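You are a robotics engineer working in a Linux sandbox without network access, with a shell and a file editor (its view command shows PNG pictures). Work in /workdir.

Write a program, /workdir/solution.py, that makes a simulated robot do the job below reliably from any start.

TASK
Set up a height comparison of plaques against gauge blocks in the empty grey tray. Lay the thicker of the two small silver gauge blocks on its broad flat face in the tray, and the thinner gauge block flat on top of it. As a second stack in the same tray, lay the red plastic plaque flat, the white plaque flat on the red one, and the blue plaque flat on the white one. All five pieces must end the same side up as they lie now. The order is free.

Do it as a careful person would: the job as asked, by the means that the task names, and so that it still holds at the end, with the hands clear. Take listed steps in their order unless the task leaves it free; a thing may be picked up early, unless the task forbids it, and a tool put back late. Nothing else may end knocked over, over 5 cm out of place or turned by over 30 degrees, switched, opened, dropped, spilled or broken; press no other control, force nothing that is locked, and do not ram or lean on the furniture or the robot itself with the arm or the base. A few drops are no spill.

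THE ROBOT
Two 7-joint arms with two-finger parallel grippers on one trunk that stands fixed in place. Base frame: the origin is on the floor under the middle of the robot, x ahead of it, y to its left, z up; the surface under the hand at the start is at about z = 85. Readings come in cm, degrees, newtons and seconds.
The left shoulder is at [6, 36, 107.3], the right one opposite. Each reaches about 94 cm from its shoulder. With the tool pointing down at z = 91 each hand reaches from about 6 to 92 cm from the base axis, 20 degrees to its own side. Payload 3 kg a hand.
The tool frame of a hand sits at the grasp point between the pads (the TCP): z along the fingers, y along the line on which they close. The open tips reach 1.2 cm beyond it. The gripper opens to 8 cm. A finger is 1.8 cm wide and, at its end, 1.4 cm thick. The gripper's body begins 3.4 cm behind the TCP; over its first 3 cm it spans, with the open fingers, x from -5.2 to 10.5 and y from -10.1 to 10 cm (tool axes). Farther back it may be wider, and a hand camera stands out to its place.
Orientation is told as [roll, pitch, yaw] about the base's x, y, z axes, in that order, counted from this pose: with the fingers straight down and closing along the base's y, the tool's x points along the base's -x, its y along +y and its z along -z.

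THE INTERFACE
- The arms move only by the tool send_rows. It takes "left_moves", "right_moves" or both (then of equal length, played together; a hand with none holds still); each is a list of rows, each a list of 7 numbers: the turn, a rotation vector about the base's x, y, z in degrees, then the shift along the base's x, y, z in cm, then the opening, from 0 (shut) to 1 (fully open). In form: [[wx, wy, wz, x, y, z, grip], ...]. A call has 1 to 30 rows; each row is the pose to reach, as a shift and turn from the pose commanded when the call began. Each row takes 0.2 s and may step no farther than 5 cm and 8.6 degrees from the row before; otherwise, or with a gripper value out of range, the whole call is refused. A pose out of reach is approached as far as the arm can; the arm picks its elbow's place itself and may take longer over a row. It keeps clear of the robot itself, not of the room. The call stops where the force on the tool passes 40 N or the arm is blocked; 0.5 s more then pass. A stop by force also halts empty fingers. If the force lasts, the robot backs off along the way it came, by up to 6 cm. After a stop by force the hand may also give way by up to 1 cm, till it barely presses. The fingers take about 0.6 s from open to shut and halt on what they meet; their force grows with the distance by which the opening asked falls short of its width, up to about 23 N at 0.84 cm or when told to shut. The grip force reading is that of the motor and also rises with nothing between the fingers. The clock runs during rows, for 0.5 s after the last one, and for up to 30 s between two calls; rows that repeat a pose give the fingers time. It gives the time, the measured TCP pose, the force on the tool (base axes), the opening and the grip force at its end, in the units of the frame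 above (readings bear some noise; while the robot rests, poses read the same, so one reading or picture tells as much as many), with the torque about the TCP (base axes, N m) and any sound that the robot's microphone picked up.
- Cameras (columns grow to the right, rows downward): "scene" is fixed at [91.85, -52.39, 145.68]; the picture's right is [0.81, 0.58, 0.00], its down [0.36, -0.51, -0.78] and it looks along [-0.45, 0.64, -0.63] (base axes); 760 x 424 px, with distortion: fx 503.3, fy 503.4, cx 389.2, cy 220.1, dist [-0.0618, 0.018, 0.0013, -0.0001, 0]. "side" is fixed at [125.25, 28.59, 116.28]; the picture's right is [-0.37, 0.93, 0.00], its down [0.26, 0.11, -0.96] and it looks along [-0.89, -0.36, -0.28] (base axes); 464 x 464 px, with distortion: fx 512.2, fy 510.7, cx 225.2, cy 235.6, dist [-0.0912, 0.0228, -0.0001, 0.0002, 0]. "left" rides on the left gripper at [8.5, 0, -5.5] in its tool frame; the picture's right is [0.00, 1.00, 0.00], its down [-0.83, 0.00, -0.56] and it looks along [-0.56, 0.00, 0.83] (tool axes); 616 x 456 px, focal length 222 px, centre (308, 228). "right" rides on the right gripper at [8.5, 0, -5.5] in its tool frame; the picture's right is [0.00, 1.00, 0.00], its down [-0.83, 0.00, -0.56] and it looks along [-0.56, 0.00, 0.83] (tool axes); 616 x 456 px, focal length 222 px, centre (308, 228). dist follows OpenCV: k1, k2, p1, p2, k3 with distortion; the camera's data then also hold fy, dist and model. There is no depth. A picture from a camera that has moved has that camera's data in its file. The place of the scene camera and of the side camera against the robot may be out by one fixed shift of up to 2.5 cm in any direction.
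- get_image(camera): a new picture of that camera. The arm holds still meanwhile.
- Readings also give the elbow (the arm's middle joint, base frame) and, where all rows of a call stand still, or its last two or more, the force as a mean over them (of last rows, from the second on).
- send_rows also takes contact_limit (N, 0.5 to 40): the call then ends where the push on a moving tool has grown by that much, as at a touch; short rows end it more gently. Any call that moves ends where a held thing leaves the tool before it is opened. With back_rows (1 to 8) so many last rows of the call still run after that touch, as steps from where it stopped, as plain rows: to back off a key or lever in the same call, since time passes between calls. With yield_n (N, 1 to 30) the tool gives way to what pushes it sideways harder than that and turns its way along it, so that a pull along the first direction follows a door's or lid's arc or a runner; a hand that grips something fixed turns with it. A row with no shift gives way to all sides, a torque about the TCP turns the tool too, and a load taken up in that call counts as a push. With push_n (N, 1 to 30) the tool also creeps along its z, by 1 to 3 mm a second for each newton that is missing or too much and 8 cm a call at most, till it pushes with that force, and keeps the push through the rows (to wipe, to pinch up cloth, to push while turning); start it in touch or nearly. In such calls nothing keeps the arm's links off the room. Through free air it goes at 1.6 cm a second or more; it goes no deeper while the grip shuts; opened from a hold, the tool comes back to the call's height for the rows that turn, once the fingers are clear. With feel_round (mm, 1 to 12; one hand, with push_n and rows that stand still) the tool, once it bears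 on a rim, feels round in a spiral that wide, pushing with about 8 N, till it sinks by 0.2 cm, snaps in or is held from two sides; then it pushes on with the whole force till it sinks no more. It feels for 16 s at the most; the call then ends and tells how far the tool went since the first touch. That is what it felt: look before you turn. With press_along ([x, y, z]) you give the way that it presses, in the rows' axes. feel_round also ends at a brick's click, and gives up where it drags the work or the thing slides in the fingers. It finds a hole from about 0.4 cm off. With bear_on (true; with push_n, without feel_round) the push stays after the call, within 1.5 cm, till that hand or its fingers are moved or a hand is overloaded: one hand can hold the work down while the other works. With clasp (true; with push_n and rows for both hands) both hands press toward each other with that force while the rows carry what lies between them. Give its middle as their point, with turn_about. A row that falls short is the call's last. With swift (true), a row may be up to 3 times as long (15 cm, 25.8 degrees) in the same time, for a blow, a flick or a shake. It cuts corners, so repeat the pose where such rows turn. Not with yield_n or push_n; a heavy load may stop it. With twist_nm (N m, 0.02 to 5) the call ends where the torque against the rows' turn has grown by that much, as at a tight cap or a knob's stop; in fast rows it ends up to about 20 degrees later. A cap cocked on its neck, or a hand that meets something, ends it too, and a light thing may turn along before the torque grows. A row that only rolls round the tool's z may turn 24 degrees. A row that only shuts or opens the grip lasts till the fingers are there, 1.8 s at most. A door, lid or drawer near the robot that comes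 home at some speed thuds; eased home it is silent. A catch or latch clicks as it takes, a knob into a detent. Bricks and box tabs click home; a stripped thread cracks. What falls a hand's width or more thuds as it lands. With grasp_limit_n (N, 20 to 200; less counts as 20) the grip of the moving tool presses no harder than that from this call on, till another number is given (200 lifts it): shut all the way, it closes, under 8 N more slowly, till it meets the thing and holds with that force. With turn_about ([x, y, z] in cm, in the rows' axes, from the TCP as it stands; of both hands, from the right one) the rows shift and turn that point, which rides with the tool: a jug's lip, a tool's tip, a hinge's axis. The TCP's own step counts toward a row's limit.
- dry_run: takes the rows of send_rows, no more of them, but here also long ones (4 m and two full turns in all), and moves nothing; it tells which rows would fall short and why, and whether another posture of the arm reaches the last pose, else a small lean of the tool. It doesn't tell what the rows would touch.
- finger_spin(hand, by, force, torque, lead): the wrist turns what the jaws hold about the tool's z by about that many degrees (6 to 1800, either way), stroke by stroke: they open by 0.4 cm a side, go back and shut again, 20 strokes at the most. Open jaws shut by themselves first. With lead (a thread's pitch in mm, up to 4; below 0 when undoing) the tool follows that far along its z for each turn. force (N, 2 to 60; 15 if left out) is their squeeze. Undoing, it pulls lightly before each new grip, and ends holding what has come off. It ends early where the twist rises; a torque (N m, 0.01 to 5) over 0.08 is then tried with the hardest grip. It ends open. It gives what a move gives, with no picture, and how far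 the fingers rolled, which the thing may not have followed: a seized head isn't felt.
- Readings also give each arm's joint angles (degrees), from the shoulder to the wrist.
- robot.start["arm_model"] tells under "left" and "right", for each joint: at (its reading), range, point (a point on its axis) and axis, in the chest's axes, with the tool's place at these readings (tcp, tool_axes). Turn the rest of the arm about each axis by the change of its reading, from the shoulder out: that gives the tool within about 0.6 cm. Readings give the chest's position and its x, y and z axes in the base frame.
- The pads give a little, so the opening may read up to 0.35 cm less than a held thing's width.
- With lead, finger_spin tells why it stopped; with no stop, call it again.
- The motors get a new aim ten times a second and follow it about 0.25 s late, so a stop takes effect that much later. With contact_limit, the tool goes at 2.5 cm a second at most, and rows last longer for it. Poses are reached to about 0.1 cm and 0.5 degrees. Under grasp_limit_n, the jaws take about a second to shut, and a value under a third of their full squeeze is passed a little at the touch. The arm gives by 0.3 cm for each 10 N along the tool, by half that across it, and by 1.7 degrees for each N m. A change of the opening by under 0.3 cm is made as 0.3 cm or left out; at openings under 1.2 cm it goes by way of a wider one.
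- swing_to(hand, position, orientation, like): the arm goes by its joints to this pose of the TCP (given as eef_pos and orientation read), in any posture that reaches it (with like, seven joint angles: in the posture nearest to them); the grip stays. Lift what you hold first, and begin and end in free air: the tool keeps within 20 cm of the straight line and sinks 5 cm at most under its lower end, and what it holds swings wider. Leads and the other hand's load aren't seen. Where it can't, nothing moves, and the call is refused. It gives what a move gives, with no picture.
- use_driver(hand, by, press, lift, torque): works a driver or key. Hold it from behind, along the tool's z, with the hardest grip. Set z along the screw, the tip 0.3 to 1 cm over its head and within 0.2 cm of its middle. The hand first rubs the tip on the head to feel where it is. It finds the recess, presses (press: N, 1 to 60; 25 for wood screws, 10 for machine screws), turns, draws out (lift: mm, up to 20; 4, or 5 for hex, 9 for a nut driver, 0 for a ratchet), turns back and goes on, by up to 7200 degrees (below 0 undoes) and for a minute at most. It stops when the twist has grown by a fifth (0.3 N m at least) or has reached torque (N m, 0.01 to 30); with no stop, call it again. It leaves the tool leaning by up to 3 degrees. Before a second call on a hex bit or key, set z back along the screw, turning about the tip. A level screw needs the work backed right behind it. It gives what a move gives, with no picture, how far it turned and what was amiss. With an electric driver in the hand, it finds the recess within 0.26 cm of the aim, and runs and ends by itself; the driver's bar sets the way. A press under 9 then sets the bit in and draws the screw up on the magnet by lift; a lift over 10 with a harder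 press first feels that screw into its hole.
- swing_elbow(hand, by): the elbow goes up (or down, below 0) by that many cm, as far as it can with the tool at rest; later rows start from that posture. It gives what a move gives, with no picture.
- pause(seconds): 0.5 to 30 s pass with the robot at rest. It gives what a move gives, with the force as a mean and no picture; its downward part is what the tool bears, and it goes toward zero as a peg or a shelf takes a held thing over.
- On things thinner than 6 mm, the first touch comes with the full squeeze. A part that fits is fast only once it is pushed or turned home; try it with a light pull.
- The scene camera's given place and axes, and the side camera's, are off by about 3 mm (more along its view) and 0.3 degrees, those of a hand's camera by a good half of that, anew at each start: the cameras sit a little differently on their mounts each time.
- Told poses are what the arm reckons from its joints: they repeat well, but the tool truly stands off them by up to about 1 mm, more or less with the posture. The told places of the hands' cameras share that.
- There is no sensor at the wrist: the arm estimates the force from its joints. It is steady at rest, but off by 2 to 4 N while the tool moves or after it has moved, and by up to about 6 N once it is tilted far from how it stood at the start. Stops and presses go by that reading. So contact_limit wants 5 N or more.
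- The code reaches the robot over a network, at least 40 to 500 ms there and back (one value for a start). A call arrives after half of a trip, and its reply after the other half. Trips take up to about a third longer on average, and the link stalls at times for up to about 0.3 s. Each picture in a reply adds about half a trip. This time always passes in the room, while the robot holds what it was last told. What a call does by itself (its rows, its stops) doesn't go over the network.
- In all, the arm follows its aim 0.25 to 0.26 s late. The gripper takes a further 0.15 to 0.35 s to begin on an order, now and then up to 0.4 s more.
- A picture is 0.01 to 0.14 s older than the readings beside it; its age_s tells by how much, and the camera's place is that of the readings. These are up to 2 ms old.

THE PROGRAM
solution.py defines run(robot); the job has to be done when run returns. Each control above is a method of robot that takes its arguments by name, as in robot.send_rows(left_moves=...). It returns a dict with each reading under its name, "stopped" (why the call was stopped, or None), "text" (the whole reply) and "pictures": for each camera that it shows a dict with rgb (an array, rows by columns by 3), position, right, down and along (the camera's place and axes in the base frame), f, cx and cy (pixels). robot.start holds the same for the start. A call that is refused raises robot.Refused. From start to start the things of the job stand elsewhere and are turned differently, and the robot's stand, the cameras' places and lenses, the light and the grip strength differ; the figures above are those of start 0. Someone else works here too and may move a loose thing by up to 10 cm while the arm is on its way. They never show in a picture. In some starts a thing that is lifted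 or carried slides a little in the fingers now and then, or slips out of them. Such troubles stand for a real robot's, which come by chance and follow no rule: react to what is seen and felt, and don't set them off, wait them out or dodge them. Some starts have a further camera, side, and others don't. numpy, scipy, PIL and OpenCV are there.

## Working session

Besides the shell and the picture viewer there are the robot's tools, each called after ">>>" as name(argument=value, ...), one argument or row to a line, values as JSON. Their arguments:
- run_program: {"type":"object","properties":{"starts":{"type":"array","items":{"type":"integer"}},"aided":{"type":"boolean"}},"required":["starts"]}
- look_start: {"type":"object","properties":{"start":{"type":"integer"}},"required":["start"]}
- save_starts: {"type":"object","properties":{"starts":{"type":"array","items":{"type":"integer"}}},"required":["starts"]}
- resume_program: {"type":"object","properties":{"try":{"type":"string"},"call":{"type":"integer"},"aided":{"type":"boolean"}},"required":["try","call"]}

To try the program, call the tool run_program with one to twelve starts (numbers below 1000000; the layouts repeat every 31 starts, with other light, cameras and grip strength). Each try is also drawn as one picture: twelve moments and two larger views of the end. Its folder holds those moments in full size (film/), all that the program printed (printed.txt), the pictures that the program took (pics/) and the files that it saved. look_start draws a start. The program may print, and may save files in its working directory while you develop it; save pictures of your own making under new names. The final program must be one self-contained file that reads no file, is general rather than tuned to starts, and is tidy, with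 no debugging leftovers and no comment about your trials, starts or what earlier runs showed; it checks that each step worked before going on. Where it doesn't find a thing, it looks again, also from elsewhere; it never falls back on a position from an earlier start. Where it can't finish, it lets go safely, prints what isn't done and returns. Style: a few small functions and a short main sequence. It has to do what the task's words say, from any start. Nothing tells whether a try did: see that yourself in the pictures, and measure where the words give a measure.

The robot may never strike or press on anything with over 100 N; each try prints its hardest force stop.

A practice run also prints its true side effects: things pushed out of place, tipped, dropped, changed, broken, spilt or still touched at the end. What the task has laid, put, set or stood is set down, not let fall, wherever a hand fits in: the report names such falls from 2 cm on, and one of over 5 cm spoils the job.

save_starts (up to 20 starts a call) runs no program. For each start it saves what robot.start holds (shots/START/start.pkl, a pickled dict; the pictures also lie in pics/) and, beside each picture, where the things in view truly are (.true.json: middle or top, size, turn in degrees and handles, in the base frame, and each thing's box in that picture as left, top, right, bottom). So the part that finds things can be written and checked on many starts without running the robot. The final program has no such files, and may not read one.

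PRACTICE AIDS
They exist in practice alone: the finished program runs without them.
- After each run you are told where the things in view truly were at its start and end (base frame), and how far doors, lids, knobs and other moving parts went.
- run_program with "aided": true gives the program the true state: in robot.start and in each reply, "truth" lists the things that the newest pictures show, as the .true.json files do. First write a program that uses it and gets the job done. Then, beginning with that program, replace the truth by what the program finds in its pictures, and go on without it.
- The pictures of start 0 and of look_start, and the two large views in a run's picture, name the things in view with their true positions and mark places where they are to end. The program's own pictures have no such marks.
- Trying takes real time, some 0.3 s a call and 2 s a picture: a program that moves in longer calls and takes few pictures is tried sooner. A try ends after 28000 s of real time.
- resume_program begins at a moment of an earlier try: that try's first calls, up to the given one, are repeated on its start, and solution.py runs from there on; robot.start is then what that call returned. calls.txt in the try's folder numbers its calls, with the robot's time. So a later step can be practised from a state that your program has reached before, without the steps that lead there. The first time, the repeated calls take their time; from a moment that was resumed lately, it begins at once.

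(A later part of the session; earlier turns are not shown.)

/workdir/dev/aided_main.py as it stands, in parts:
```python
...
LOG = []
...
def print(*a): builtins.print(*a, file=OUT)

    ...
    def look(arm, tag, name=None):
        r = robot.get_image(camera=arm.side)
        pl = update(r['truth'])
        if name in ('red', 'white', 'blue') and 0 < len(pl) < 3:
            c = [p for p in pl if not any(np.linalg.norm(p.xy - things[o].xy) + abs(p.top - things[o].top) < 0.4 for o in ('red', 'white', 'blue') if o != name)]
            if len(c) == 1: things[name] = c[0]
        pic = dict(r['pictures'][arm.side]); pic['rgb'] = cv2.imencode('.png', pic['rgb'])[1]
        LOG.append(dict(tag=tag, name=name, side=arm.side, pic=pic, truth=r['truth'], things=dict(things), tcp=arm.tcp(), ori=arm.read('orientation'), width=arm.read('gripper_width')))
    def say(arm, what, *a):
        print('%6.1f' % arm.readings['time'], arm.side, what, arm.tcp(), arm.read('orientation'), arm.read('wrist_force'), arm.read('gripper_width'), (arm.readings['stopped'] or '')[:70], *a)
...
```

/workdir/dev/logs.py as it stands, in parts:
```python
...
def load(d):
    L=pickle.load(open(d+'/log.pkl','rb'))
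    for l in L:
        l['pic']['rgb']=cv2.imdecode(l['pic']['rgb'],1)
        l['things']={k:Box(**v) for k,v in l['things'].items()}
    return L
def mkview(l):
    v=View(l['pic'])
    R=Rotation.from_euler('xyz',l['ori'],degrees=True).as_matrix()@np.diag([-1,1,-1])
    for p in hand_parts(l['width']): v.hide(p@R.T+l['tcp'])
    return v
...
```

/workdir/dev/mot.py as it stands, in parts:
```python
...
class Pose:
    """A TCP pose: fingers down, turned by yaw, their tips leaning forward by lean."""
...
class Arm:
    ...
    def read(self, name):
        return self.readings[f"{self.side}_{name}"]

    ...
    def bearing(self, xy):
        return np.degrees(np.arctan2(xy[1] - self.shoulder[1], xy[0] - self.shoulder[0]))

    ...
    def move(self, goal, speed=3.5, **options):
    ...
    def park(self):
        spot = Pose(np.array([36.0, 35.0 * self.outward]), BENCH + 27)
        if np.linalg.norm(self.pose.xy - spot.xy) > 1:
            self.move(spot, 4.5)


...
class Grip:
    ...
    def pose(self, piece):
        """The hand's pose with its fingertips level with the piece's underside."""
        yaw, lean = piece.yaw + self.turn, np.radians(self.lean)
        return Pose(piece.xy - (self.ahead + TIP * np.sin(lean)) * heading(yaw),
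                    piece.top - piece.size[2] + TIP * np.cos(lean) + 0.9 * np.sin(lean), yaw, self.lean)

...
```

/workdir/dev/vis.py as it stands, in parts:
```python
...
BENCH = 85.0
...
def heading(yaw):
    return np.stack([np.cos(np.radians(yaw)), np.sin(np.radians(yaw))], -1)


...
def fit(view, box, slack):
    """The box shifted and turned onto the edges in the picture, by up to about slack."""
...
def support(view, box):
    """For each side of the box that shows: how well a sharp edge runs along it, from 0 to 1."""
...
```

```bash
cd /workdir && cat dev/mot.py && cat dev/aided_main.py
```

```text
TIP = 1.27          # from the TCP to the fingertips
FLOOR = BENCH + 0.4
CARRY = BENCH + 4.5 + TIP
SIZES = {"thick": THICK, "thin": THIN, "red": PLAQUE, "white": PLAQUE, "blue": PLAQUE}
BASES = {"thick": "tray", "thin": "thick", "red": "tray", "white": "red", "blue": "white"}
MAX_STRETCH = 71.4


@dataclass
class Pose:
    """A TCP pose: fingers down, turned by yaw, their tips leaning forward by lean."""
    xy: np.ndarray
    z: float
    yaw: float = 0.0
    lean: float = 0.0

    def rotation(self):
        return Rotation.from_euler("yz", [-self.lean, self.yaw], degrees=True)


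class Arm:
    def __init__(self, robot, side):
        self.robot, self.side, self.readings = robot, side, robot.start
        self.outward = 1 if side == "left" else -1
        self.shoulder = np.add(robot.start["chest position"], robot.start["arm_model"][side]["point"][0])
        self.opening = 8.0
        self.pose = Pose(self.tcp()[:2], self.tcp()[2], self.read("orientation")[2])

    def read(self, name):
        return self.readings[f"{self.side}_{name}"]

    def tcp(self):
        return np.array(self.read("eef_pos"))

    def rotation(self):
        return Rotation.from_euler("xyz", self.read("orientation"), degrees=True)

    def stretch(self, pose):
        """How far from the shoulder the wrist has to be for this pose (inf if it cannot turn so)."""
        down = pose.rotation().apply([0, 0, -1])
        flange = np.array([*pose.xy, pose.z]) - 20.7 * down - self.shoulder
        if abs(wrap(pose.yaw - self.bearing(pose.xy), 360)) > 108:
            return np.inf
        return np.hypot(np.linalg.norm(np.cross(flange, down)) - 8.8, flange @ down)

    def bearing(self, xy):
        return np.degrees(np.arctan2(xy[1] - self.shoulder[1], xy[0] - self.shoulder[0]))

    def send(self, poses, **options):
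        """Play these poses as rows; returns why the call stopped, or None."""
        back = self.rotation().inv()
        rows = [[*(p.rotation() * back).as_rotvec(degrees=True), *([*p.xy, p.z] - self.tcp()), self.opening / 8]
                for p in poses]
        self.readings = self.robot.send_rows(**{f"{self.side}_moves": np.array(rows).tolist()}, **options)
        stopped = self.readings["stopped"]
        self.pose = replace(poses[-1], xy=self.tcp()[:2], z=self.tcp()[2])
        return stopped

    def move(self, goal, speed=3.5, **options):
        roll, pitch, yaw = self.read("orientation")
        bearing = self.bearing(goal.xy)
        here = np.array([*self.tcp(), bearing + wrap(yaw - bearing, 360), -pitch])
        way = np.array([*goal.xy, goal.z, bearing + wrap(goal.yaw - bearing, 360), goal.lean]) - here
        count = int(max(np.linalg.norm(way[:3]) / speed, np.linalg.norm(way[3:]) / 7.5)) + 1
        poses = [Pose(p[:2], *p[2:]) for p in here + np.linspace(0, 1, count + 1)[1:, None] * way]
        for first in range(0, count, 20):
            stopped = self.send(poses[first:first + 20], **options)
            if stopped:
                return stopped

    def lower(self, goal, expected):
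        """Sink on the goal till the hand touches, slowly near the expected height; True on a touch."""
        heights = np.r_[np.arange(self.pose.z, expected + 0.6, -0.5)[1:], np.arange(expected + 0.6, goal.z, -0.15), goal.z]
        return self.send([replace(goal, z=z) for z in heights[-30:]], contact_limit=6) is not None

    def set_opening(self, opening):
        self.opening = float(np.clip(opening, 0, 8))
        self.readings = self.robot.send_rows(**{f"{self.side}_moves": [[0, 0, 0, 0, 0, 0, self.opening / 8]]})
        return self.read("gripper_width")

    def park(self):
        spot = Pose(np.array([36.0, 35.0 * self.outward]), BENCH + 27)
        if np.linalg.norm(self.pose.xy - spot.xy) > 1:
            self.move(spot, 4.5)


@dataclass
class Grip:
    """How a piece is held: the hand's turn against it, how far its middle lies ahead, the hand's lean."""
    turn: float
    ahead: float
    lean: float

    def span(self, piece):
        return piece.size[0] if self.turn % 180 else piece.size[1]

    def pose(self, piece):
        """The hand's pose with its fingertips level with the piece's underside."""
        yaw, lean = piece.yaw + self.turn, np.radians(self.lean)
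        return Pose(piece.xy - (self.ahead + TIP * np.sin(lean)) * heading(yaw),
                    piece.top - piece.size[2] + TIP * np.cos(lean) + 0.9 * np.sin(lean), yaw, self.lean)

    def fingers(self, piece):
        """Points round the two fingertips as they stand against the piece."""
        ring = np.array([[x - self.ahead, side * (self.span(piece) / 2 + y)]
                         for x in (-0.9, 0, 0.9) for y in (0.7, 1.4) for side in (-1, 1)])
        return replace(piece, yaw=piece.yaw + self.turn).to_base(ring)


def grips(piece):
    for turn in (0, 90, 180, 270):
        length = piece.size[1] if turn % 180 else piece.size[0]
        for share in (0, 0.15, -0.15, 0.28, -0.28):
            for lean in (0, 7, 14):
                yield Grip(turn, share * length, lean), 1.5 * (turn % 180 > 0) + 10 * share ** 2 + 0.4 * lean


def distance(box, points):
    """Distance of the points from the box's footprint; negative inside it."""
    out = abs(box.to_local(points)) - np.array(box.size[:2]) / 2
    return np.linalg.norm(np.maximum(out, 0), axis=-1) + np.minimum(out.max(-1), 0)

import pickle
LOG = []
OUT = open('log.txt', 'w', buffering=1)
import builtins
def print(*a): builtins.print(*a, file=OUT)

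def run(robot):
    np.set_printoptions(precision=2, suppress=True)
    arms = [Arm(robot, "right"), Arm(robot, "left")]
    things = {}
    def update(truth):
        for t in truth:
            if t['name'] == 'tested sample tray':
                things['tray'] = Box(np.array(t['top'][:2]), t['yaw'], 87.2, TRAY)
            if t['name'] == 'gauge block':
                things['thick' if t['size'][2] > .7 else 'thin'] = Box(np.array(t['centre'][:2]), t['yaw'], t['foot_top_z'][1], tuple(t['size']))
        pl = [Box(np.array(t['centre'][:2]), t['yaw'], t['foot_top_z'][1], PLAQUE) for t in truth if t['name'] == 'test plaque']
        if len(pl) == 3:
            things.update(zip(('red', 'white', 'blue'), pl))
        return pl
    def look(arm, tag, name=None):
        r = robot.get_image(camera=arm.side)
        pl = update(r['truth'])
        if name in ('red', 'white', 'blue') and 0 < len(pl) < 3:
            c = [p for p in pl if not any(np.linalg.norm(p.xy - things[o].xy) + abs(p.top - things[o].top) < 0.4 for o in ('red', 'white', 'blue') if o != name)]
            if len(c) == 1: things[name] = c[0]
        pic = dict(r['pictures'][arm.side]); pic['rgb'] = cv2.imencode('.png', pic['rgb'])[1]
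        LOG.append(dict(tag=tag, name=name, side=arm.side, pic=pic, truth=r['truth'], things=dict(things), tcp=arm.tcp(), ori=arm.read('orientation'), width=arm.read('gripper_width')))
    def say(arm, what, *a):
        print('%6.1f' % arm.readings['time'], arm.side, what, arm.tcp(), arm.read('orientation'), arm.read('wrist_force'), arm.read('gripper_width'), (arm.readings['stopped'] or '')[:70], *a)
    update(robot.start['truth'])
    def room(points, name):
        d = [distance(b, points) for n, b in things.items() if n not in (name, 'tray')]
        d.append(abs(distance(things['tray'], points) + 0.2) - 0.5)
        return np.min(d)
    def effort(arm, pose):
        s = max(arm.stretch(pose), arm.stretch(replace(pose, z=CARRY)))
        return np.inf if s > MAX_STRETCH else max(0, s - 68) ** 2 / 4
    def sites(name):
        size, tray = SIZES[name], things['tray']
        out = []
        for turn in (0, 90):
            half = np.array([size[0] / 2 + 1.7, size[1] / 2 + 3.0])[::-1 if turn else 1]
            free = np.array(TRAY[:2]) / 2 - half
            for u in (-1, 1):
                for v in (-1, 0, 1):
                    b = Box(tray.to_base(free * [u, v]), tray.yaw + turn, FLOOR + size[2], size)
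                    o = things['thick' if name == 'red' else 'red']
                    if distance(tray, o.xy) > 0 or np.sign(tray.to_local(o.xy)[0]) != u: out.append(b)
        return out
    def best(arm, name, goals):
        piece = things[name]; res = (np.inf, None, None)
        for g, c in grips(piece):
            c += effort(arm, g.pose(piece))
            if c >= res[0]: continue
            r = room(g.fingers(piece), name)
            c += np.inf if r < 0.5 else 3 * max(0, 1.6 - r) ** 2
            for goal in goals:
                for flip in (0, 180):
                    gl = replace(goal, yaw=goal.yaw + flip)
                    c2 = c + effort(arm, g.pose(gl)) + (np.inf if g.turn % 180 and gl.top - gl.size[2] > BENCH + .1 else 0)
                    if c2 < res[0]: res = (c2, g, gl)
        return res
    try:
        arms[1].park()
        a = arms[0]
        for xy in ((50, -22), (50, 6), (66, 8), (69, -18)):
            a.move(Pose(np.array(xy, float), BENCH + 20), 4.5); say(a, 'survey'); look(a, 'survey')
        for name in SIZES:
            for attempt in range(6):
                base = BASES[name]
                goals = sites(name) if base == 'tray' else [replace(things[base], top=things[base].top + SIZES[name][2], size=SIZES[name])]
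                opts = [(*best(a, name, goals), a, True) for a in arms]
                spots = [np.array([x, y], float) for x in range(48, 68, 2) for y in range(-10, 11, 2)]
                spot = max(spots, key=lambda p: min(room(p, name), 8) - 0.05 * np.linalg.norm(p - [60, 0]))
                relay = [Box(spot, 0, BENCH + SIZES[name][2], SIZES[name])]
                for a in arms:
                    c, g, gl = best(a, name, relay); opts.append((c + 5 + 20 * (np.linalg.norm(things[name].xy - spot) < 8), g, gl, a, False))
                cost, grip, goal, arm, final = min(opts, key=lambda o: o[0])
                print('PLAN', name, arm.side, round(cost, 1), grip, goal, final)
                [a for a in arms if a is not arm][0].park()
                piece = things[name]
                pose = grip.pose(piece)
                hover = replace(pose, z=pose.z + 9)
                while arm.stretch(hover) > 70: hover.xy = hover.xy - 0.5 * heading(arm.bearing(hover.xy))
                arm.opening = min(8, grip.span(piece) + 2 * np.clip(room(grip.fingers(piece), name) / 2, 0.35, 0.8))
                arm.move(hover); say(arm, 'hover'); look(arm, 'hover', name)
                if np.linalg.norm(things[name].xy - piece.xy) > 0.5: print('MOVED', name, piece.xy, things[name].xy); continue
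                arm.move(replace(pose, z=CARRY)); say(arm, 'near'); look(arm, 'near', name)
                if np.linalg.norm(things[name].xy - piece.xy) > 0.5: print('MOVED2', name, piece.xy, things[name].xy); arm.move(hover); continue
                t = arm.lower(replace(pose, z=pose.z - 0.6), pose.z); say(arm, 'touch', t, 'err', arm.tcp() - [*pose.xy, pose.z])
                w = arm.set_opening(0); say(arm, 'shut')
                if abs(w - grip.span(piece)) > 0.5:
                    arm.set_opening(8); arm.move(hover); look(arm, 'missed', name); continue
                arm.move(replace(pose, z=CARRY), 1.5); say(arm, 'lifted'); look(arm, 'lifted', name); print('   lift', things[name].xy - piece.xy, things[name].top - arm.pose.z)
                p2 = grip.pose(goal)
                tray0 = things['tray']
                st = arm.move(replace(p2, z=CARRY), 2.5) if arm.read('gripper_width') > 1 else 'x'
                say(arm, 'carried'); look(arm, 'carried', name)
                if st or arm.read('gripper_width') < 1:
                    print('LOST', [t for t in LOG[-1]['truth'] if t['name'] in ('gauge block', 'test plaque')])
                    arm.set_opening(8); arm.move(replace(arm.pose, z=BENCH + 14, xy=arm.pose.xy - 4 * heading(arm.bearing(arm.pose.xy)))); look(arm, 'lost', name); continue
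                print('   held', things[name].xy - goal.xy, wrap(things[name].yaw - goal.yaw), things[name].top - arm.pose.z)
                if np.linalg.norm(things['tray'].xy - tray0.xy) > 0.5:
                    print('TRAY MOVED', tray0, things['tray']); p2 = pose; final = False; arm.move(replace(p2, z=CARRY), 2.5)
                t = arm.lower(replace(p2, z=p2.z - 0.6), p2.z); say(arm, 'laid', t, 'err', arm.tcp() - [*p2.xy, p2.z])
                arm.opening = grip.span(piece) + 1.0; arm.send([replace(arm.pose, z=arm.pose.z + 0.12, yaw=arm.read('orientation')[2])] * 4)
                arm.move(replace(p2, z=CARRY), 1.5); say(arm, 'left'); look(arm, 'laid', name)
                print('   laid', 'tray', things['tray'].xy - tray0.xy, things[name].xy - goal.xy, wrap(things[name].yaw - goal.yaw), things[name].top)
                arm.move(replace(arm.pose, z=BENCH + 12, xy=arm.pose.xy - 3 * heading(arm.bearing(arm.pose.xy)))); look(arm, 'laid2', name)
                if final: break
        for a in arms: a.park()
        a = arms[0]
        for xy in ((66, 8), (69, -18)):
            a.move(Pose(np.array(xy, float), BENCH + 20), 4.5); look(a, 'final')
    finally:
        for l in LOG: l['things'] = {k: dict(v.__dict__) for k, v in l['things'].items()}
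        pickle.dump(LOG, open('log.pkl', 'wb'))
```

```bash
cd /workdir && cat dev/logs.py dev/t1.py dev/t3.py mont.py; nproc; free -g
```

```text
import pickle,glob
from vis import *
np.set_printoptions(precision=2,suppress=True,linewidth=200)
def load(d):
    L=pickle.load(open(d+'/log.pkl','rb'))
    for l in L:
        l['pic']['rgb']=cv2.imdecode(l['pic']['rgb'],1)
        l['things']={k:Box(**v) for k,v in l['things'].items()}
    return L
def mkview(l):
    v=View(l['pic'])
    R=Rotation.from_euler('xyz',l['ori'],degrees=True).as_matrix()@np.diag([-1,1,-1])
    for p in hand_parts(l['width']): v.hide(p@R.T+l['tcp'])
    return v
def tile(ims,cols,out='/tmp/m.png'):
    while len(ims)%cols: ims.append(ims[0]*0)
    cv2.imwrite(out,np.vstack([np.hstack(ims[i:i+cols]) for i in range(0,len(ims),cols)])[...,::-1])
def label(im,t):
    im=np.ascontiguousarray(im); cv2.putText(im,t,(3,14),0,.5,(255,255,0),1); return im
import pickle,json,glob,time,sys
from vis import *
np.set_printoptions(precision=2,suppress=True,linewidth=200)
def truth(s):
    th=[]
    for f in sorted(glob.glob(f'../shots/{s}/pics/*.true.json')):
        for t in json.load(open(f))['things']:
            t=dict(t); t.pop('box',None)
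            if t not in th: th.append(t)
    o=[]
    for t in th:
        if t['name'] in('gauge block','test plaque'): o.append(Box(np.array(t['centre'][:2]),t['yaw'],t['foot_top_z'][1],tuple(t['size'])))
        if t['name']=='tested sample tray': o.append(Box(np.array(t['top'][:2]),t['yaw'],87.2,TRAY))
    return o
def view(st,h):
    v=View(st['pictures'][h])
    R=Rotation.from_euler('xyz',st[h+'_orientation'],degrees=True).as_matrix()@np.diag([-1,1,-1])
    for p in hand_parts(st[h+'_gripper_width']): v.hide(p@R.T+st[h+'_eef_pos'])
    return v
if __name__=='__main__':
  ims=[]
  for s in range(6):
    st=pickle.load(open(f'../shots/{s}/start.pkl','rb')); T=truth(s)
    v=view(st,'right'); im=(v.rgb*(0.6+0.4*v.clear[...,None])).astype(np.uint8).copy()
    for size in (THIN,PLAQUE,TRAY):
        t0=time.time(); c=outlines(v,size,BENCH+size[2],(35,-45),(98,42),6); t1=time.time()
        for b,sc in c:
            b,q=fit(v,b,size[1]/12*1.5)
            tt=min((t for t in T if t.size[0]==size[0]),key=lambda t:np.linalg.norm(t.xy-b.xy))
            ok=np.linalg.norm(tt.xy-b.xy)<1.5
            print(s,size,'%.2f'%sc,b.xy,q,('OK',b.xy-tt.xy,round(wrap(b.yaw-tt.yaw),1),tt.size[2]) if ok else '')
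            cv2.polylines(im,[np.round(v.pixels(b.corners()[:4])*16).astype(np.int32)],True,(0,255,0) if ok else (255,0,255),1,cv2.LINE_AA,4)
        print('   t',round(t1-t0,2),round(time.time()-t1,2))
    ims.append(im[...,::-1])
  cv2.imwrite('/tmp/m.png',np.vstack([np.hstack(ims[:3]),np.hstack(ims[3:])]))
from logs import *
import sys
D=sorted(glob.glob('../runs/00[56]*'))
BASES = {"thick": "tray", "thin": "thick", "red": "tray", "white": "red", "blue": "white"}
rng=np.random.default_rng(0)
res={}; bad=[]
def trial(key,v,t,d,l,slack=0.6):
    g=replace(t,xy=t.xy+rng.uniform(-.35,.35,2),yaw=t.yaw+rng.uniform(-2,2))
    b=fit(v,g,slack); q=support(v,b)
    yaw=l['ori'][2]; e=Box(t.xy,yaw,0,0).to_local(b.xy)
    if len(q)==0: q=np.array([0.])
    res.setdefault(key,[]).append([*e,wrap(b.yaw-t.yaw),q.min(),q.mean(),len(q)])
    if q.mean()<0.7 or q.min()<0.4 or np.abs(e).max()>0.45:
        im=v.rgb.astype(np.uint8).copy(); cv2.polylines(im,[np.round(v.pixels(b.corners()[:4])*16).astype(np.int32)],True,(255,0,255),1,cv2.LINE_AA,4)
        bad.append(label(im[110:410,108:508],f'{d[-4:]} {key} {e} {q}'))
    # negatives: the same box put beside the true place
    for k in range(2):
        a=rng.uniform(0,360); g=replace(t,xy=t.xy+heading(a)*rng.uniform(1.5,5),yaw=t.yaw)
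        b=fit(v,g,slack); q=support(v,b)
        if len(q)>=3 and np.linalg.norm(b.xy-t.xy)>.6: res.setdefault('neg '+key,[]).append([0,0,0,q.min(),q.mean(),len(q)])
for d in D:
    L=load(d)
    for l in L:
        n=l['name']
        if n is None or l['tag'] in ('missed','lost'): continue
        v=mkview(l); T=l['things']; kind='block' if n[0]=='t' else 'plaque'
        t=T[n]
        if l['tag'] in('near','hover') and np.linalg.norm(t.xy-l['tcp'][:2])>6: continue
        if l['tag'] in('lifted','carried'):
            if l['width']<1: continue
            trial(l['tag']+' '+kind,View(l['pic']),t,d,l)
            if l['tag']=='carried':
                v.hide(t.corners(0.2))
                if np.linalg.norm(T[BASES[n]].xy-t.xy)<(12 if BASES[n]=='tray' else 1): trial('base '+BASES[n],v,T[BASES[n]],d,l)
        else: trial(l['tag']+' '+kind,v,t,d,l)
for k,v in sorted(res.items()):
    v=np.array(v)
    if k.startswith('neg'): print('%-20s'%k,len(v),'qmin max',np.sort(v[:,3])[-3:],'qmean max',np.sort(v[:,4])[-3:])
    else: print('%-20s'%k,len(v),'mean',v[:,:3].mean(0),'max',abs(v[:,:3]).max(0),'qmin',np.sort(v[:,3])[:3],'qmean',np.sort(v[:,4])[:3],'n',v[:,5].min())
print(len(bad))
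if bad: tile(bad[:16],4)
import sys,cv2,numpy as np,os
out=sys.argv[1]; cols=int(sys.argv[2]); sc=float(sys.argv[3]); fs=sys.argv[4:]
ims=[]
for f in fs:
    im=cv2.resize(cv2.imread(f),(int(616*sc),int(456*sc)),interpolation=cv2.INTER_AREA if sc<1 else cv2.INTER_CUBIC); cv2.putText(im,os.path.basename(f)[:-4],(5,18),0,.55,(0,255,255),2); ims.append(im)
while len(ims)%cols: ims.append(ims[0]*0)
cv2.imwrite(out,np.vstack([np.hstack(ims[i:i+cols]) for i in range(0,len(ims),cols)]))
2
               total        used        free      shared  buff/cache   available
Mem:               3           0           3           0           0           3
Swap:              0           0           0
```

```bash
cd /workdir/dev && time python t3.py
```

```text
base red             12 mean [-0.14 -0.05  0.06] max [0.43 0.22 1.97] qmin [0.41 0.54 0.61] qmean [0.68 0.71 0.74] n 3.0
base thick           12 mean [-0.08 -0.06  0.17] max [0.88 0.23 1.51] qmin [0.7  0.75 0.76] qmean [0.78 0.83 0.85] n 3.0
base tray            24 mean [-0.13 -0.07  0.01] max [1.22 0.49 0.98] qmin [0.01 0.02 0.05] qmean [0.52 0.6  0.6 ] n 2.0
base white           12 mean [-0.21 -0.08 -0.13] max [0.47 0.21 0.71] qmin [0.15 0.76 0.78] qmean [0.7  0.83 0.83] n 3.0
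carried block        24 mean [-0.02 -0.06  0.1 ] max [0.63 0.24 1.51] qmin [0.   0.02 0.02] qmean [0.61 0.67 0.71] n 4.0
carried plaque       45 mean [-0.03 -0.05  0.3 ] max [0.87 0.31 1.57] qmin [0.   0.07 0.08] qmean [0.49 0.49 0.53] n 4.0
hover block          28 mean [-0.02 -0.07 -0.02] max [0.28 0.25 1.15] qmin [0.85 0.88 0.89] qmean [0.94 0.95 0.95] n 4.0
hover plaque         49 mean [-0.06 -0.03  0.09] max [0.25 0.26 1.12] qmin [0.73 0.74 0.81] qmean [0.88 0.89 0.9 ] n 4.0
laid block           24 mean [-0.15 -0.05  0.16] max [0.63 0.21 1.11] qmin [0.13 0.3  0.33] qmean [0.73 0.75 0.77] n 4.0
laid plaque          45 mean [-0.08 -0.05 -0.  ] max [0.68 0.25 1.04] qmin [0.17 0.19 0.35] qmean [0.59 0.67 0.75] n 4.0
laid2 block          24 mean [-0.11 -0.06 -0.06] max [0.67 0.31 2.  ] qmin [0.1  0.22 0.26] qmean [0.52 0.67 0.68] n 4.0
laid2 plaque         45 mean [-0.05 -0.04  0.04] max [0.42 0.25 2.03] qmin [0.49 0.54 0.6 ] qmean [0.7  0.7  0.77] n 4.0
lifted block         24 mean [-0.05 -0.04  0.13] max [0.6  0.27 2.71] qmin [0.36 0.51 0.52] qmean [0.62 0.8  0.8 ] n 4.0
lifted plaque        46 mean [-0.05 -0.03  0.22] max [0.69 0.28 3.03] qmin [0.08 0.09 0.09] qmean [0.55 0.59 0.59] n 4.0
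near block           25 mean [-0.05 -0.06  0.02] max [0.31 0.24 1.  ] qmin [0.91 0.92 0.92] qmean [0.92 0.95 0.95] n 4.0
near plaque          47 mean [-0.05 -0.03  0.04] max [0.45 0.24 1.27] qmin [0.03 0.08 0.22] qmean [0.67 0.67 0.75] n 4.0
neg base red         17 qmin max [0.46 0.51 0.6 ] qmean max [0.71 0.77 0.82]
neg base thick       18 qmin max [0.21 0.25 0.31] qmean max [0.47 0.47 0.55]
neg base tray        40 qmin max [0.45 0.71 0.75] qmean max [0.84 0.88 0.91]
neg base white       11 qmin max [0.16 0.21 0.28] qmean max [0.52 0.56 0.65]
neg carried block    48 qmin max [0.2  0.28 0.3 ] qmean max [0.63 0.64 0.66]
neg carried plaque   90 qmin max [0.25 0.31 0.36] qmean max [0.55 0.56 0.59]
neg hover block      54 qmin max [0.24 0.25 0.35] qmean max [0.52 0.53 0.54]
neg hover plaque     94 qmin max [0.22 0.24 0.28] qmean max [0.58 0.59 0.59]
neg laid block       46 qmin max [0.22 0.23 0.25] qmean max [0.54 0.62 0.62]
neg laid plaque      90 qmin max [0.46 0.47 0.5 ] qmean max [0.66 0.75 0.81]
neg laid2 block      48 qmin max [0.22 0.25 0.27] qmean max [0.56 0.56 0.7 ]
neg laid2 plaque     90 qmin max [0.29 0.42 0.47] qmean max [0.62 0.62 0.64]
neg lifted block     48 qmin max [0.36 0.45 0.59] qmean max [0.6  0.63 0.66]
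neg lifted plaque    92 qmin max [0.31 0.33 0.37] qmean max [0.52 0.53 0.55]
neg near block       49 qmin max [0.22 0.32 0.32] qmean max [0.49 0.51 0.51]
neg near plaque      92 qmin max [0.29 0.29 0.39] qmean max [0.57 0.6  0.61]
83
real	1m0.821s
user	1m0.248s
sys	0m0.346s
```

View /tmp/m.png

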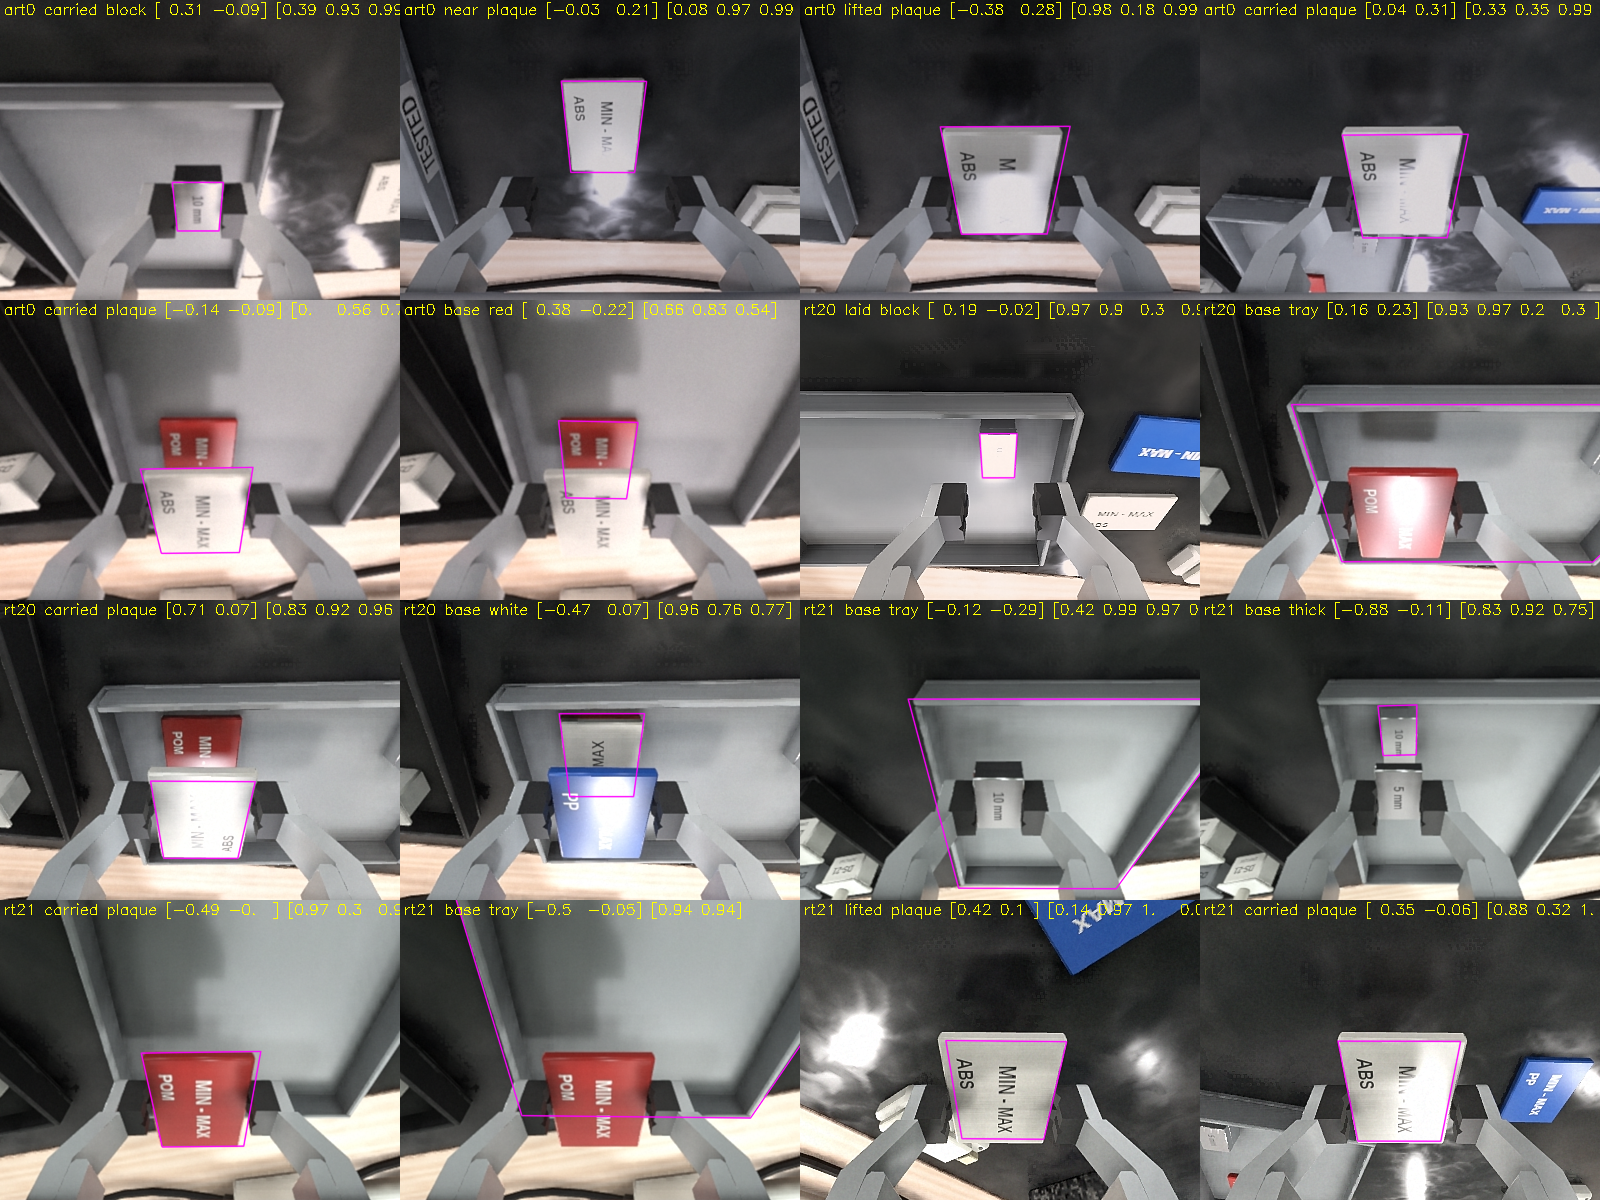

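```bash
cd /workdir/dev && cat > t4.py <<'EOF'
from logs import *
import json
D=sorted(glob.glob('../runs/00[56]*'))
out={}
for d in D:
    L=load(d)
    for side in ('right','left'):
        A=[];B=[]
        for l in L:
            if l['side']!=side or l['tag'] not in('survey','hover','near'): continue
            v=mkview(l)
            for n,t in l['things'].items():
                if n=='tray' or t.bottom>85.1: continue
                if l['tag']!='survey' and n!=l['name']: continue
                if l['tag']=='near' and n[0]!='t': continue
                if np.linalg.norm(t.xy-v.eye[:2])>28: continue
                b=fit(v,t,0.5); q=support(v,b)
                if len(q)<4 or q.min()<0.7: continue
                r=np.r_[b.xy,b.top]-v.eye
                M=(np.eye(3)-np.outer(r,[0,0,1])/r[2])[:2]@v.axes.T
                A.append(M);B.append(t.xy-b.xy)
        if len(A)<2: continue
        A=np.vstack(A);B=np.concatenate(B)
        x=np.linalg.lstsq(np.vstack([A,.1*np.eye(3)]),np.r_[B,0,0,0],rcond=None)[0]
        out[d+side]=x.tolist()
        print(d[-8:],side,len(B)//2,x,'before',abs(B).max().round(2),'after',abs(B-A@x).max().round(2),(B-A@x).std().round(3))
json.dump(out,open('delta.json','w'))
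EOF
time python t4.py
```

```text
5_start0 right 19 [ 0.12 -0.21 -0.03] before 0.42 after 0.18 0.075
_start20 right 10 [-0.09 -0.07  0.2 ] before 0.31 after 0.17 0.058
_start20 left 6 [ 0.01 -0.1   0.03] before 0.14 after 0.03 0.013
_start21 right 16 [ 0.07  0.15 -0.02] before 0.29 after 0.2 0.069
5_start5 right 18 [0.03 0.1  0.03] before 0.23 after 0.1 0.05
6_start1 right 21 [ 0.12  0.01 -0.16] before 0.45 after 0.22 0.075
_start13 right 14 [0.19 0.02 0.04] before 0.32 after 0.18 0.074
_start19 right 16 [ 0.01  0.15 -0.32] before 0.33 after 0.14 0.065
6_start2 right 13 [0.2  0.05 0.05] before 0.29 after 0.17 0.056
6_start2 left 6 [0.03 0.03 0.24] before 0.11 after 0.06 0.032
_start27 right 13 [ 0.28  0.1  -0.38] before 0.74 after 0.18 0.075
_start27 left 3 [0.07 0.08 0.02] before 0.12 after 0.04 0.023
_start30 right 17 [-0.25  0.05 -0.04] before 0.43 after 0.24 0.106
6_start6 right 21 [ 0.13 -0.04  0.03] before 0.21 after 0.12 0.041
6_start6 left 2 [-0.06  0.16  0.01] before 0.18 after 0.01 0.01
6_start8 right 10 [-0.1  -0.06  0.13] before 0.31 after 0.12 0.058
6_start8 left 9 [0.02 0.2  0.05] before 0.26 after 0.06 0.029
real	0m13.362s
user	0m12.908s
sys	0m0.300s
```

```bash
cd /workdir/dev && sed -e "s/^    L=load(d)/    L=load(d)\n    for l in L:\n        l['pic']['position']=np.array(l['pic']['position'])+np.array(DELTA.get(d+l['side'],[0,0,0]))@np.array([l['pic'][k] for k in ('right','down','along')])/" -e "s/^import sys/import sys,json; DELTA=json.load(open('delta.json'))/" t3.py > t5.py && time python t5.py
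```

```text
base red             12 mean [-0.05  0.   -0.14] max [0.31 0.28 1.66] qmin [0.41 0.61 0.64] qmean [0.72 0.76 0.77] n 3.0
base thick           12 mean [-0.15  0.    0.11] max [0.7  0.21 1.44] qmin [0.7  0.77 0.78] qmean [0.83 0.83 0.86] n 3.0
base tray            24 mean [-0.06 -0.03 -0.03] max [0.97 0.35 0.85] qmin [0.01 0.14 0.25] qmean [0.66 0.72 0.74] n 2.0
base white           12 mean [-0.13 -0.02 -0.14] max [0.31 0.14 1.  ] qmin [0.78 0.81 0.84] qmean [0.9  0.91 0.92] n 3.0
carried block        24 mean [-0.01  0.01  0.16] max [0.34 0.22 1.75] qmin [0.   0.01 0.25] qmean [0.67 0.72 0.74] n 4.0
carried plaque       45 mean [0.04 0.   0.13] max [0.58 0.31 1.41] qmin [0.03 0.04 0.1 ] qmean [0.46 0.52 0.53] n 4.0
hover block          28 mean [ 0.    0.   -0.01] max [0.21 0.21 1.15] qmin [0.84 0.85 0.91] qmean [0.93 0.94 0.95] n 4.0
hover plaque         49 mean [-0.01  0.02  0.07] max [0.2  0.26 1.05] qmin [0.78 0.85 0.89] qmean [0.89 0.91 0.93] n 4.0
laid block           24 mean [-0.1   0.01  0.21] max [0.82 0.2  1.29] qmin [0.   0.21 0.32] qmean [0.65 0.72 0.75] n 4.0
laid plaque          45 mean [-0.02 -0.   -0.01] max [0.39 0.29 1.02] qmin [0.16 0.41 0.49] qmean [0.66 0.78 0.79] n 4.0
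laid2 block          24 mean [-0.06 -0.   -0.03] max [0.6  0.24 2.  ] qmin [0.12 0.25 0.27] qmean [0.52 0.65 0.69] n 4.0
laid2 plaque         45 mean [-0.04  0.01  0.09] max [0.66 0.31 1.75] qmin [0.1  0.24 0.49] qmean [0.55 0.58 0.68] n 4.0
lifted block         24 mean [-0.    0.03  0.09] max [0.32 0.22 1.6 ] qmin [0.56 0.59 0.6 ] qmean [0.79 0.8  0.83] n 4.0
lifted plaque        46 mean [-0.01  0.01  0.07] max [0.47 0.28 1.33] qmin [0.04 0.08 0.18] qmean [0.55 0.66 0.66] n 4.0
near block           25 mean [-0.03  0.01  0.04] max [0.25 0.17 1.  ] qmin [0.87 0.88 0.89] qmean [0.94 0.94 0.95] n 4.0
near plaque          47 mean [-0.01  0.02  0.04] max [0.28 0.23 0.86] qmin [0.07 0.08 0.42] qmean [0.68 0.73 0.75] n 4.0
neg base red         18 qmin max [0.46 0.47 0.57] qmean max [0.66 0.73 0.75]
neg base thick       18 qmin max [0.25 0.31 0.31] qmean max [0.44 0.46 0.55]
neg base tray        39 qmin max [0.35 0.65 0.87] qmean max [0.78 0.79 0.93]
neg base white       11 qmin max [0.06 0.12 0.41] qmean max [0.6  0.61 0.63]
neg carried block    48 qmin max [0.21 0.22 0.25] qmean max [0.56 0.59 0.63]
neg carried plaque   89 qmin max [0.28 0.32 0.38] qmean max [0.54 0.55 0.58]
neg hover block      53 qmin max [0.23 0.25 0.34] qmean max [0.54 0.56 0.58]
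neg hover plaque     94 qmin max [0.25 0.26 0.3 ] qmean max [0.58 0.59 0.62]
neg laid block       45 qmin max [0.18 0.21 0.24] qmean max [0.57 0.6  0.66]
neg laid plaque      89 qmin max [0.39 0.47 0.5 ] qmean max [0.65 0.7  0.77]
neg laid2 block      48 qmin max [0.22 0.26 0.27] qmean max [0.56 0.56 0.7 ]
neg laid2 plaque     90 qmin max [0.28 0.39 0.4 ] qmean max [0.61 0.61 0.64]
neg lifted block     48 qmin max [0.29 0.37 0.59] qmean max [0.55 0.63 0.64]
neg lifted plaque    91 qmin max [0.3  0.35 0.38] qmean max [0.55 0.55 0.56]
neg near block       49 qmin max [0.25 0.31 0.31] qmean max [0.51 0.51 0.53]
neg near plaque      93 qmin max [0.29 0.29 0.41] qmean max [0.56 0.61 0.62]
50
real	0m57.044s
user	0m56.902s
sys	0m0.235s
```

View /tmp/m.png

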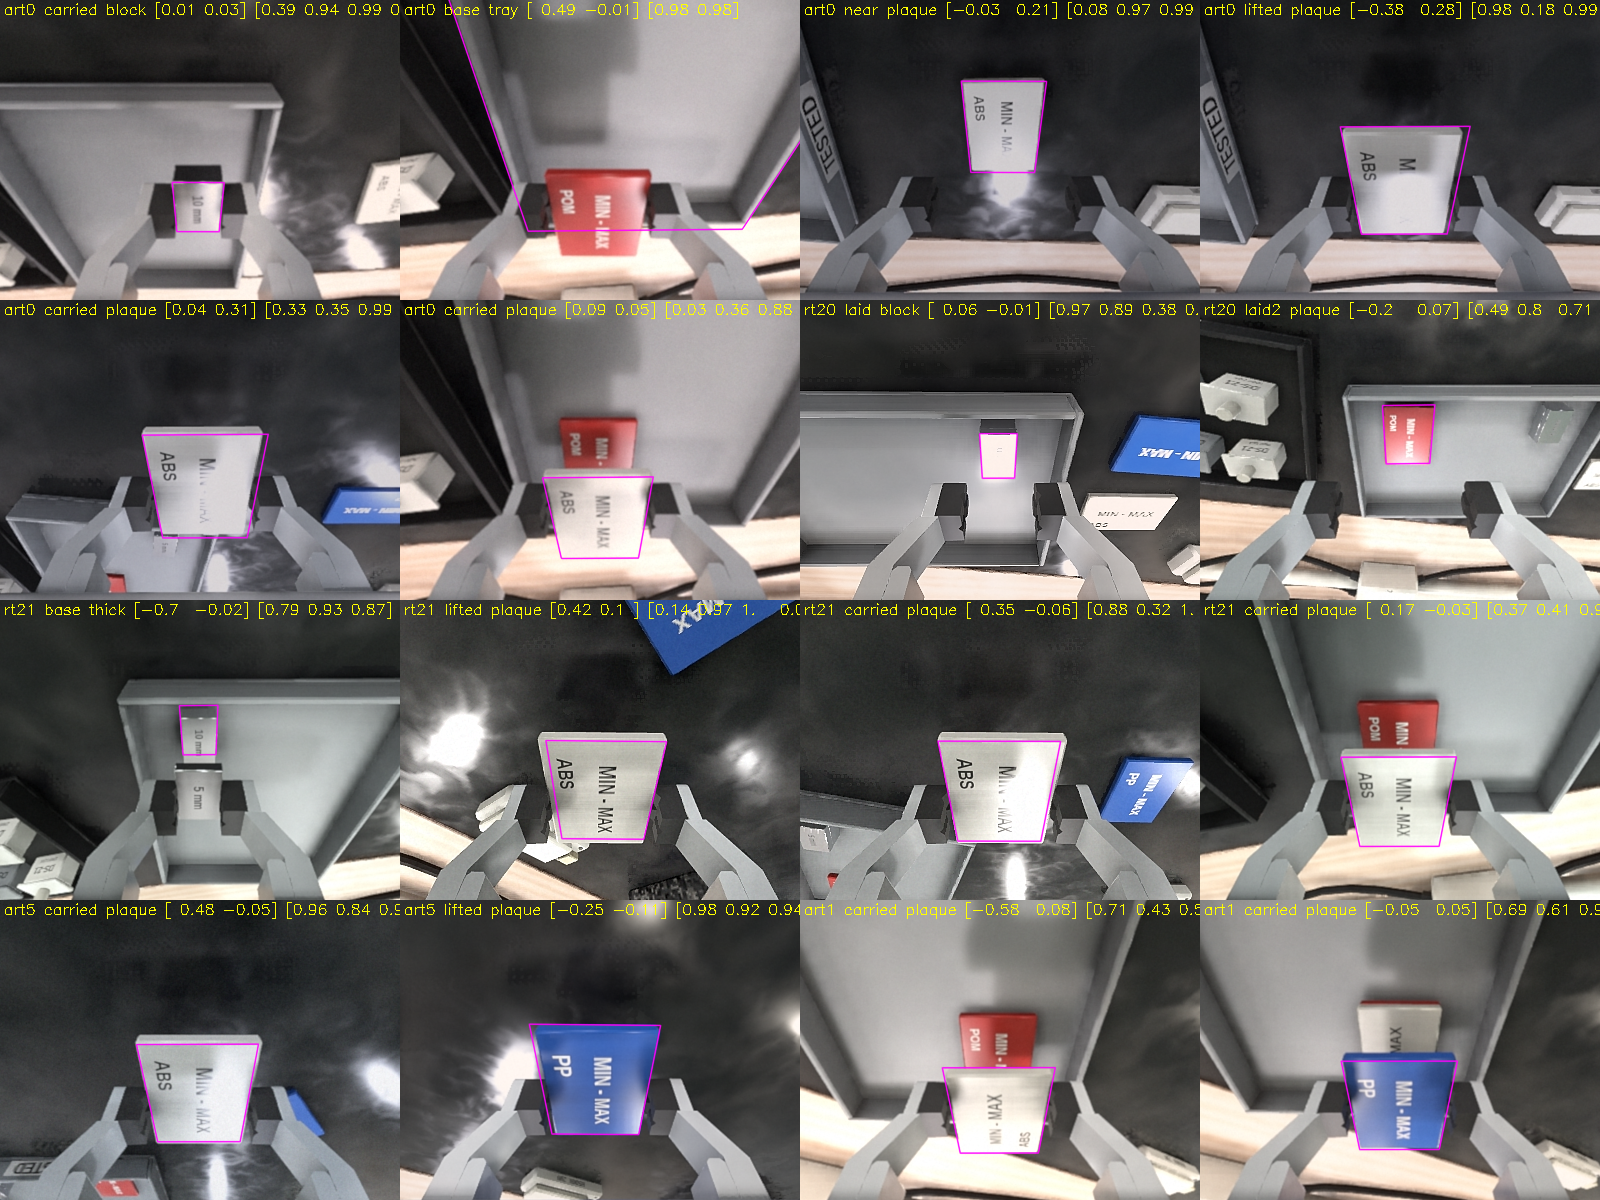

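```bash
cd /workdir && python - <<'EOF'
s=open('dev/aided_main.py').read()
s=s.replace("""        arms[1].park()
        a = arms[0]
        for xy in ((50, -22), (50, 6), (66, 8), (69, -18)):
            a.move(Pose(np.array(xy, float), BENCH + 20), 4.5); say(a, 'survey'); look(a, 'survey')
""","""        count = [0]
        def survey(a):
            [o for o in arms if o is not a][0].park()
            count[0] += 1
            a.opening = 8.0
            a.move(replace(a.pose, z=BENCH + 18, xy=a.pose.xy - 3 * heading(a.bearing(a.pose.xy))))
            for x, y in ((73, 16), (68, -8), (52, -6), (54, 22)):
                a.move(Pose(np.array([x, y * a.outward], float), BENCH + 18), 4.5); say(a, 'survey'); look(a, 'survey', None); LOG[-1]['count'] = count[0]
        survey(arms[1]); survey(arms[0])
""")
s=s.replace("""                arm.move(replace(arm.pose, z=BENCH + 12, xy=arm.pose.xy - 3 * heading(arm.bearing(arm.pose.xy)))); look(arm, 'laid2', name)
""","""                survey(arm)
""")
s=s.replace("""look(arm, 'lost', name); continue""","""survey(arm); continue""")
s=s.replace("""        a = arms[0]
        for xy in ((66, 8), (69, -18)):
            a.move(Pose(np.array(xy, float), BENCH + 20), 4.5); look(a, 'final')
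""","")
s=s.replace("; look(arm, 'lifted', name); print('   lift', things[name].xy - piece.xy, things[name].top - arm.pose.z)","")
s=s.replace("; say(arm, 'left'); look(arm, 'laid', name)","; say(arm, 'left')")
open('dev/aided_main2.py','w').write(s)
EOF
cat dev/vis.py dev/mot.py dev/aided_main2.py > solution.py; python -c "import ast;ast.parse(open('/workdir/solution.py').read())"
```

```text
(no output)
```

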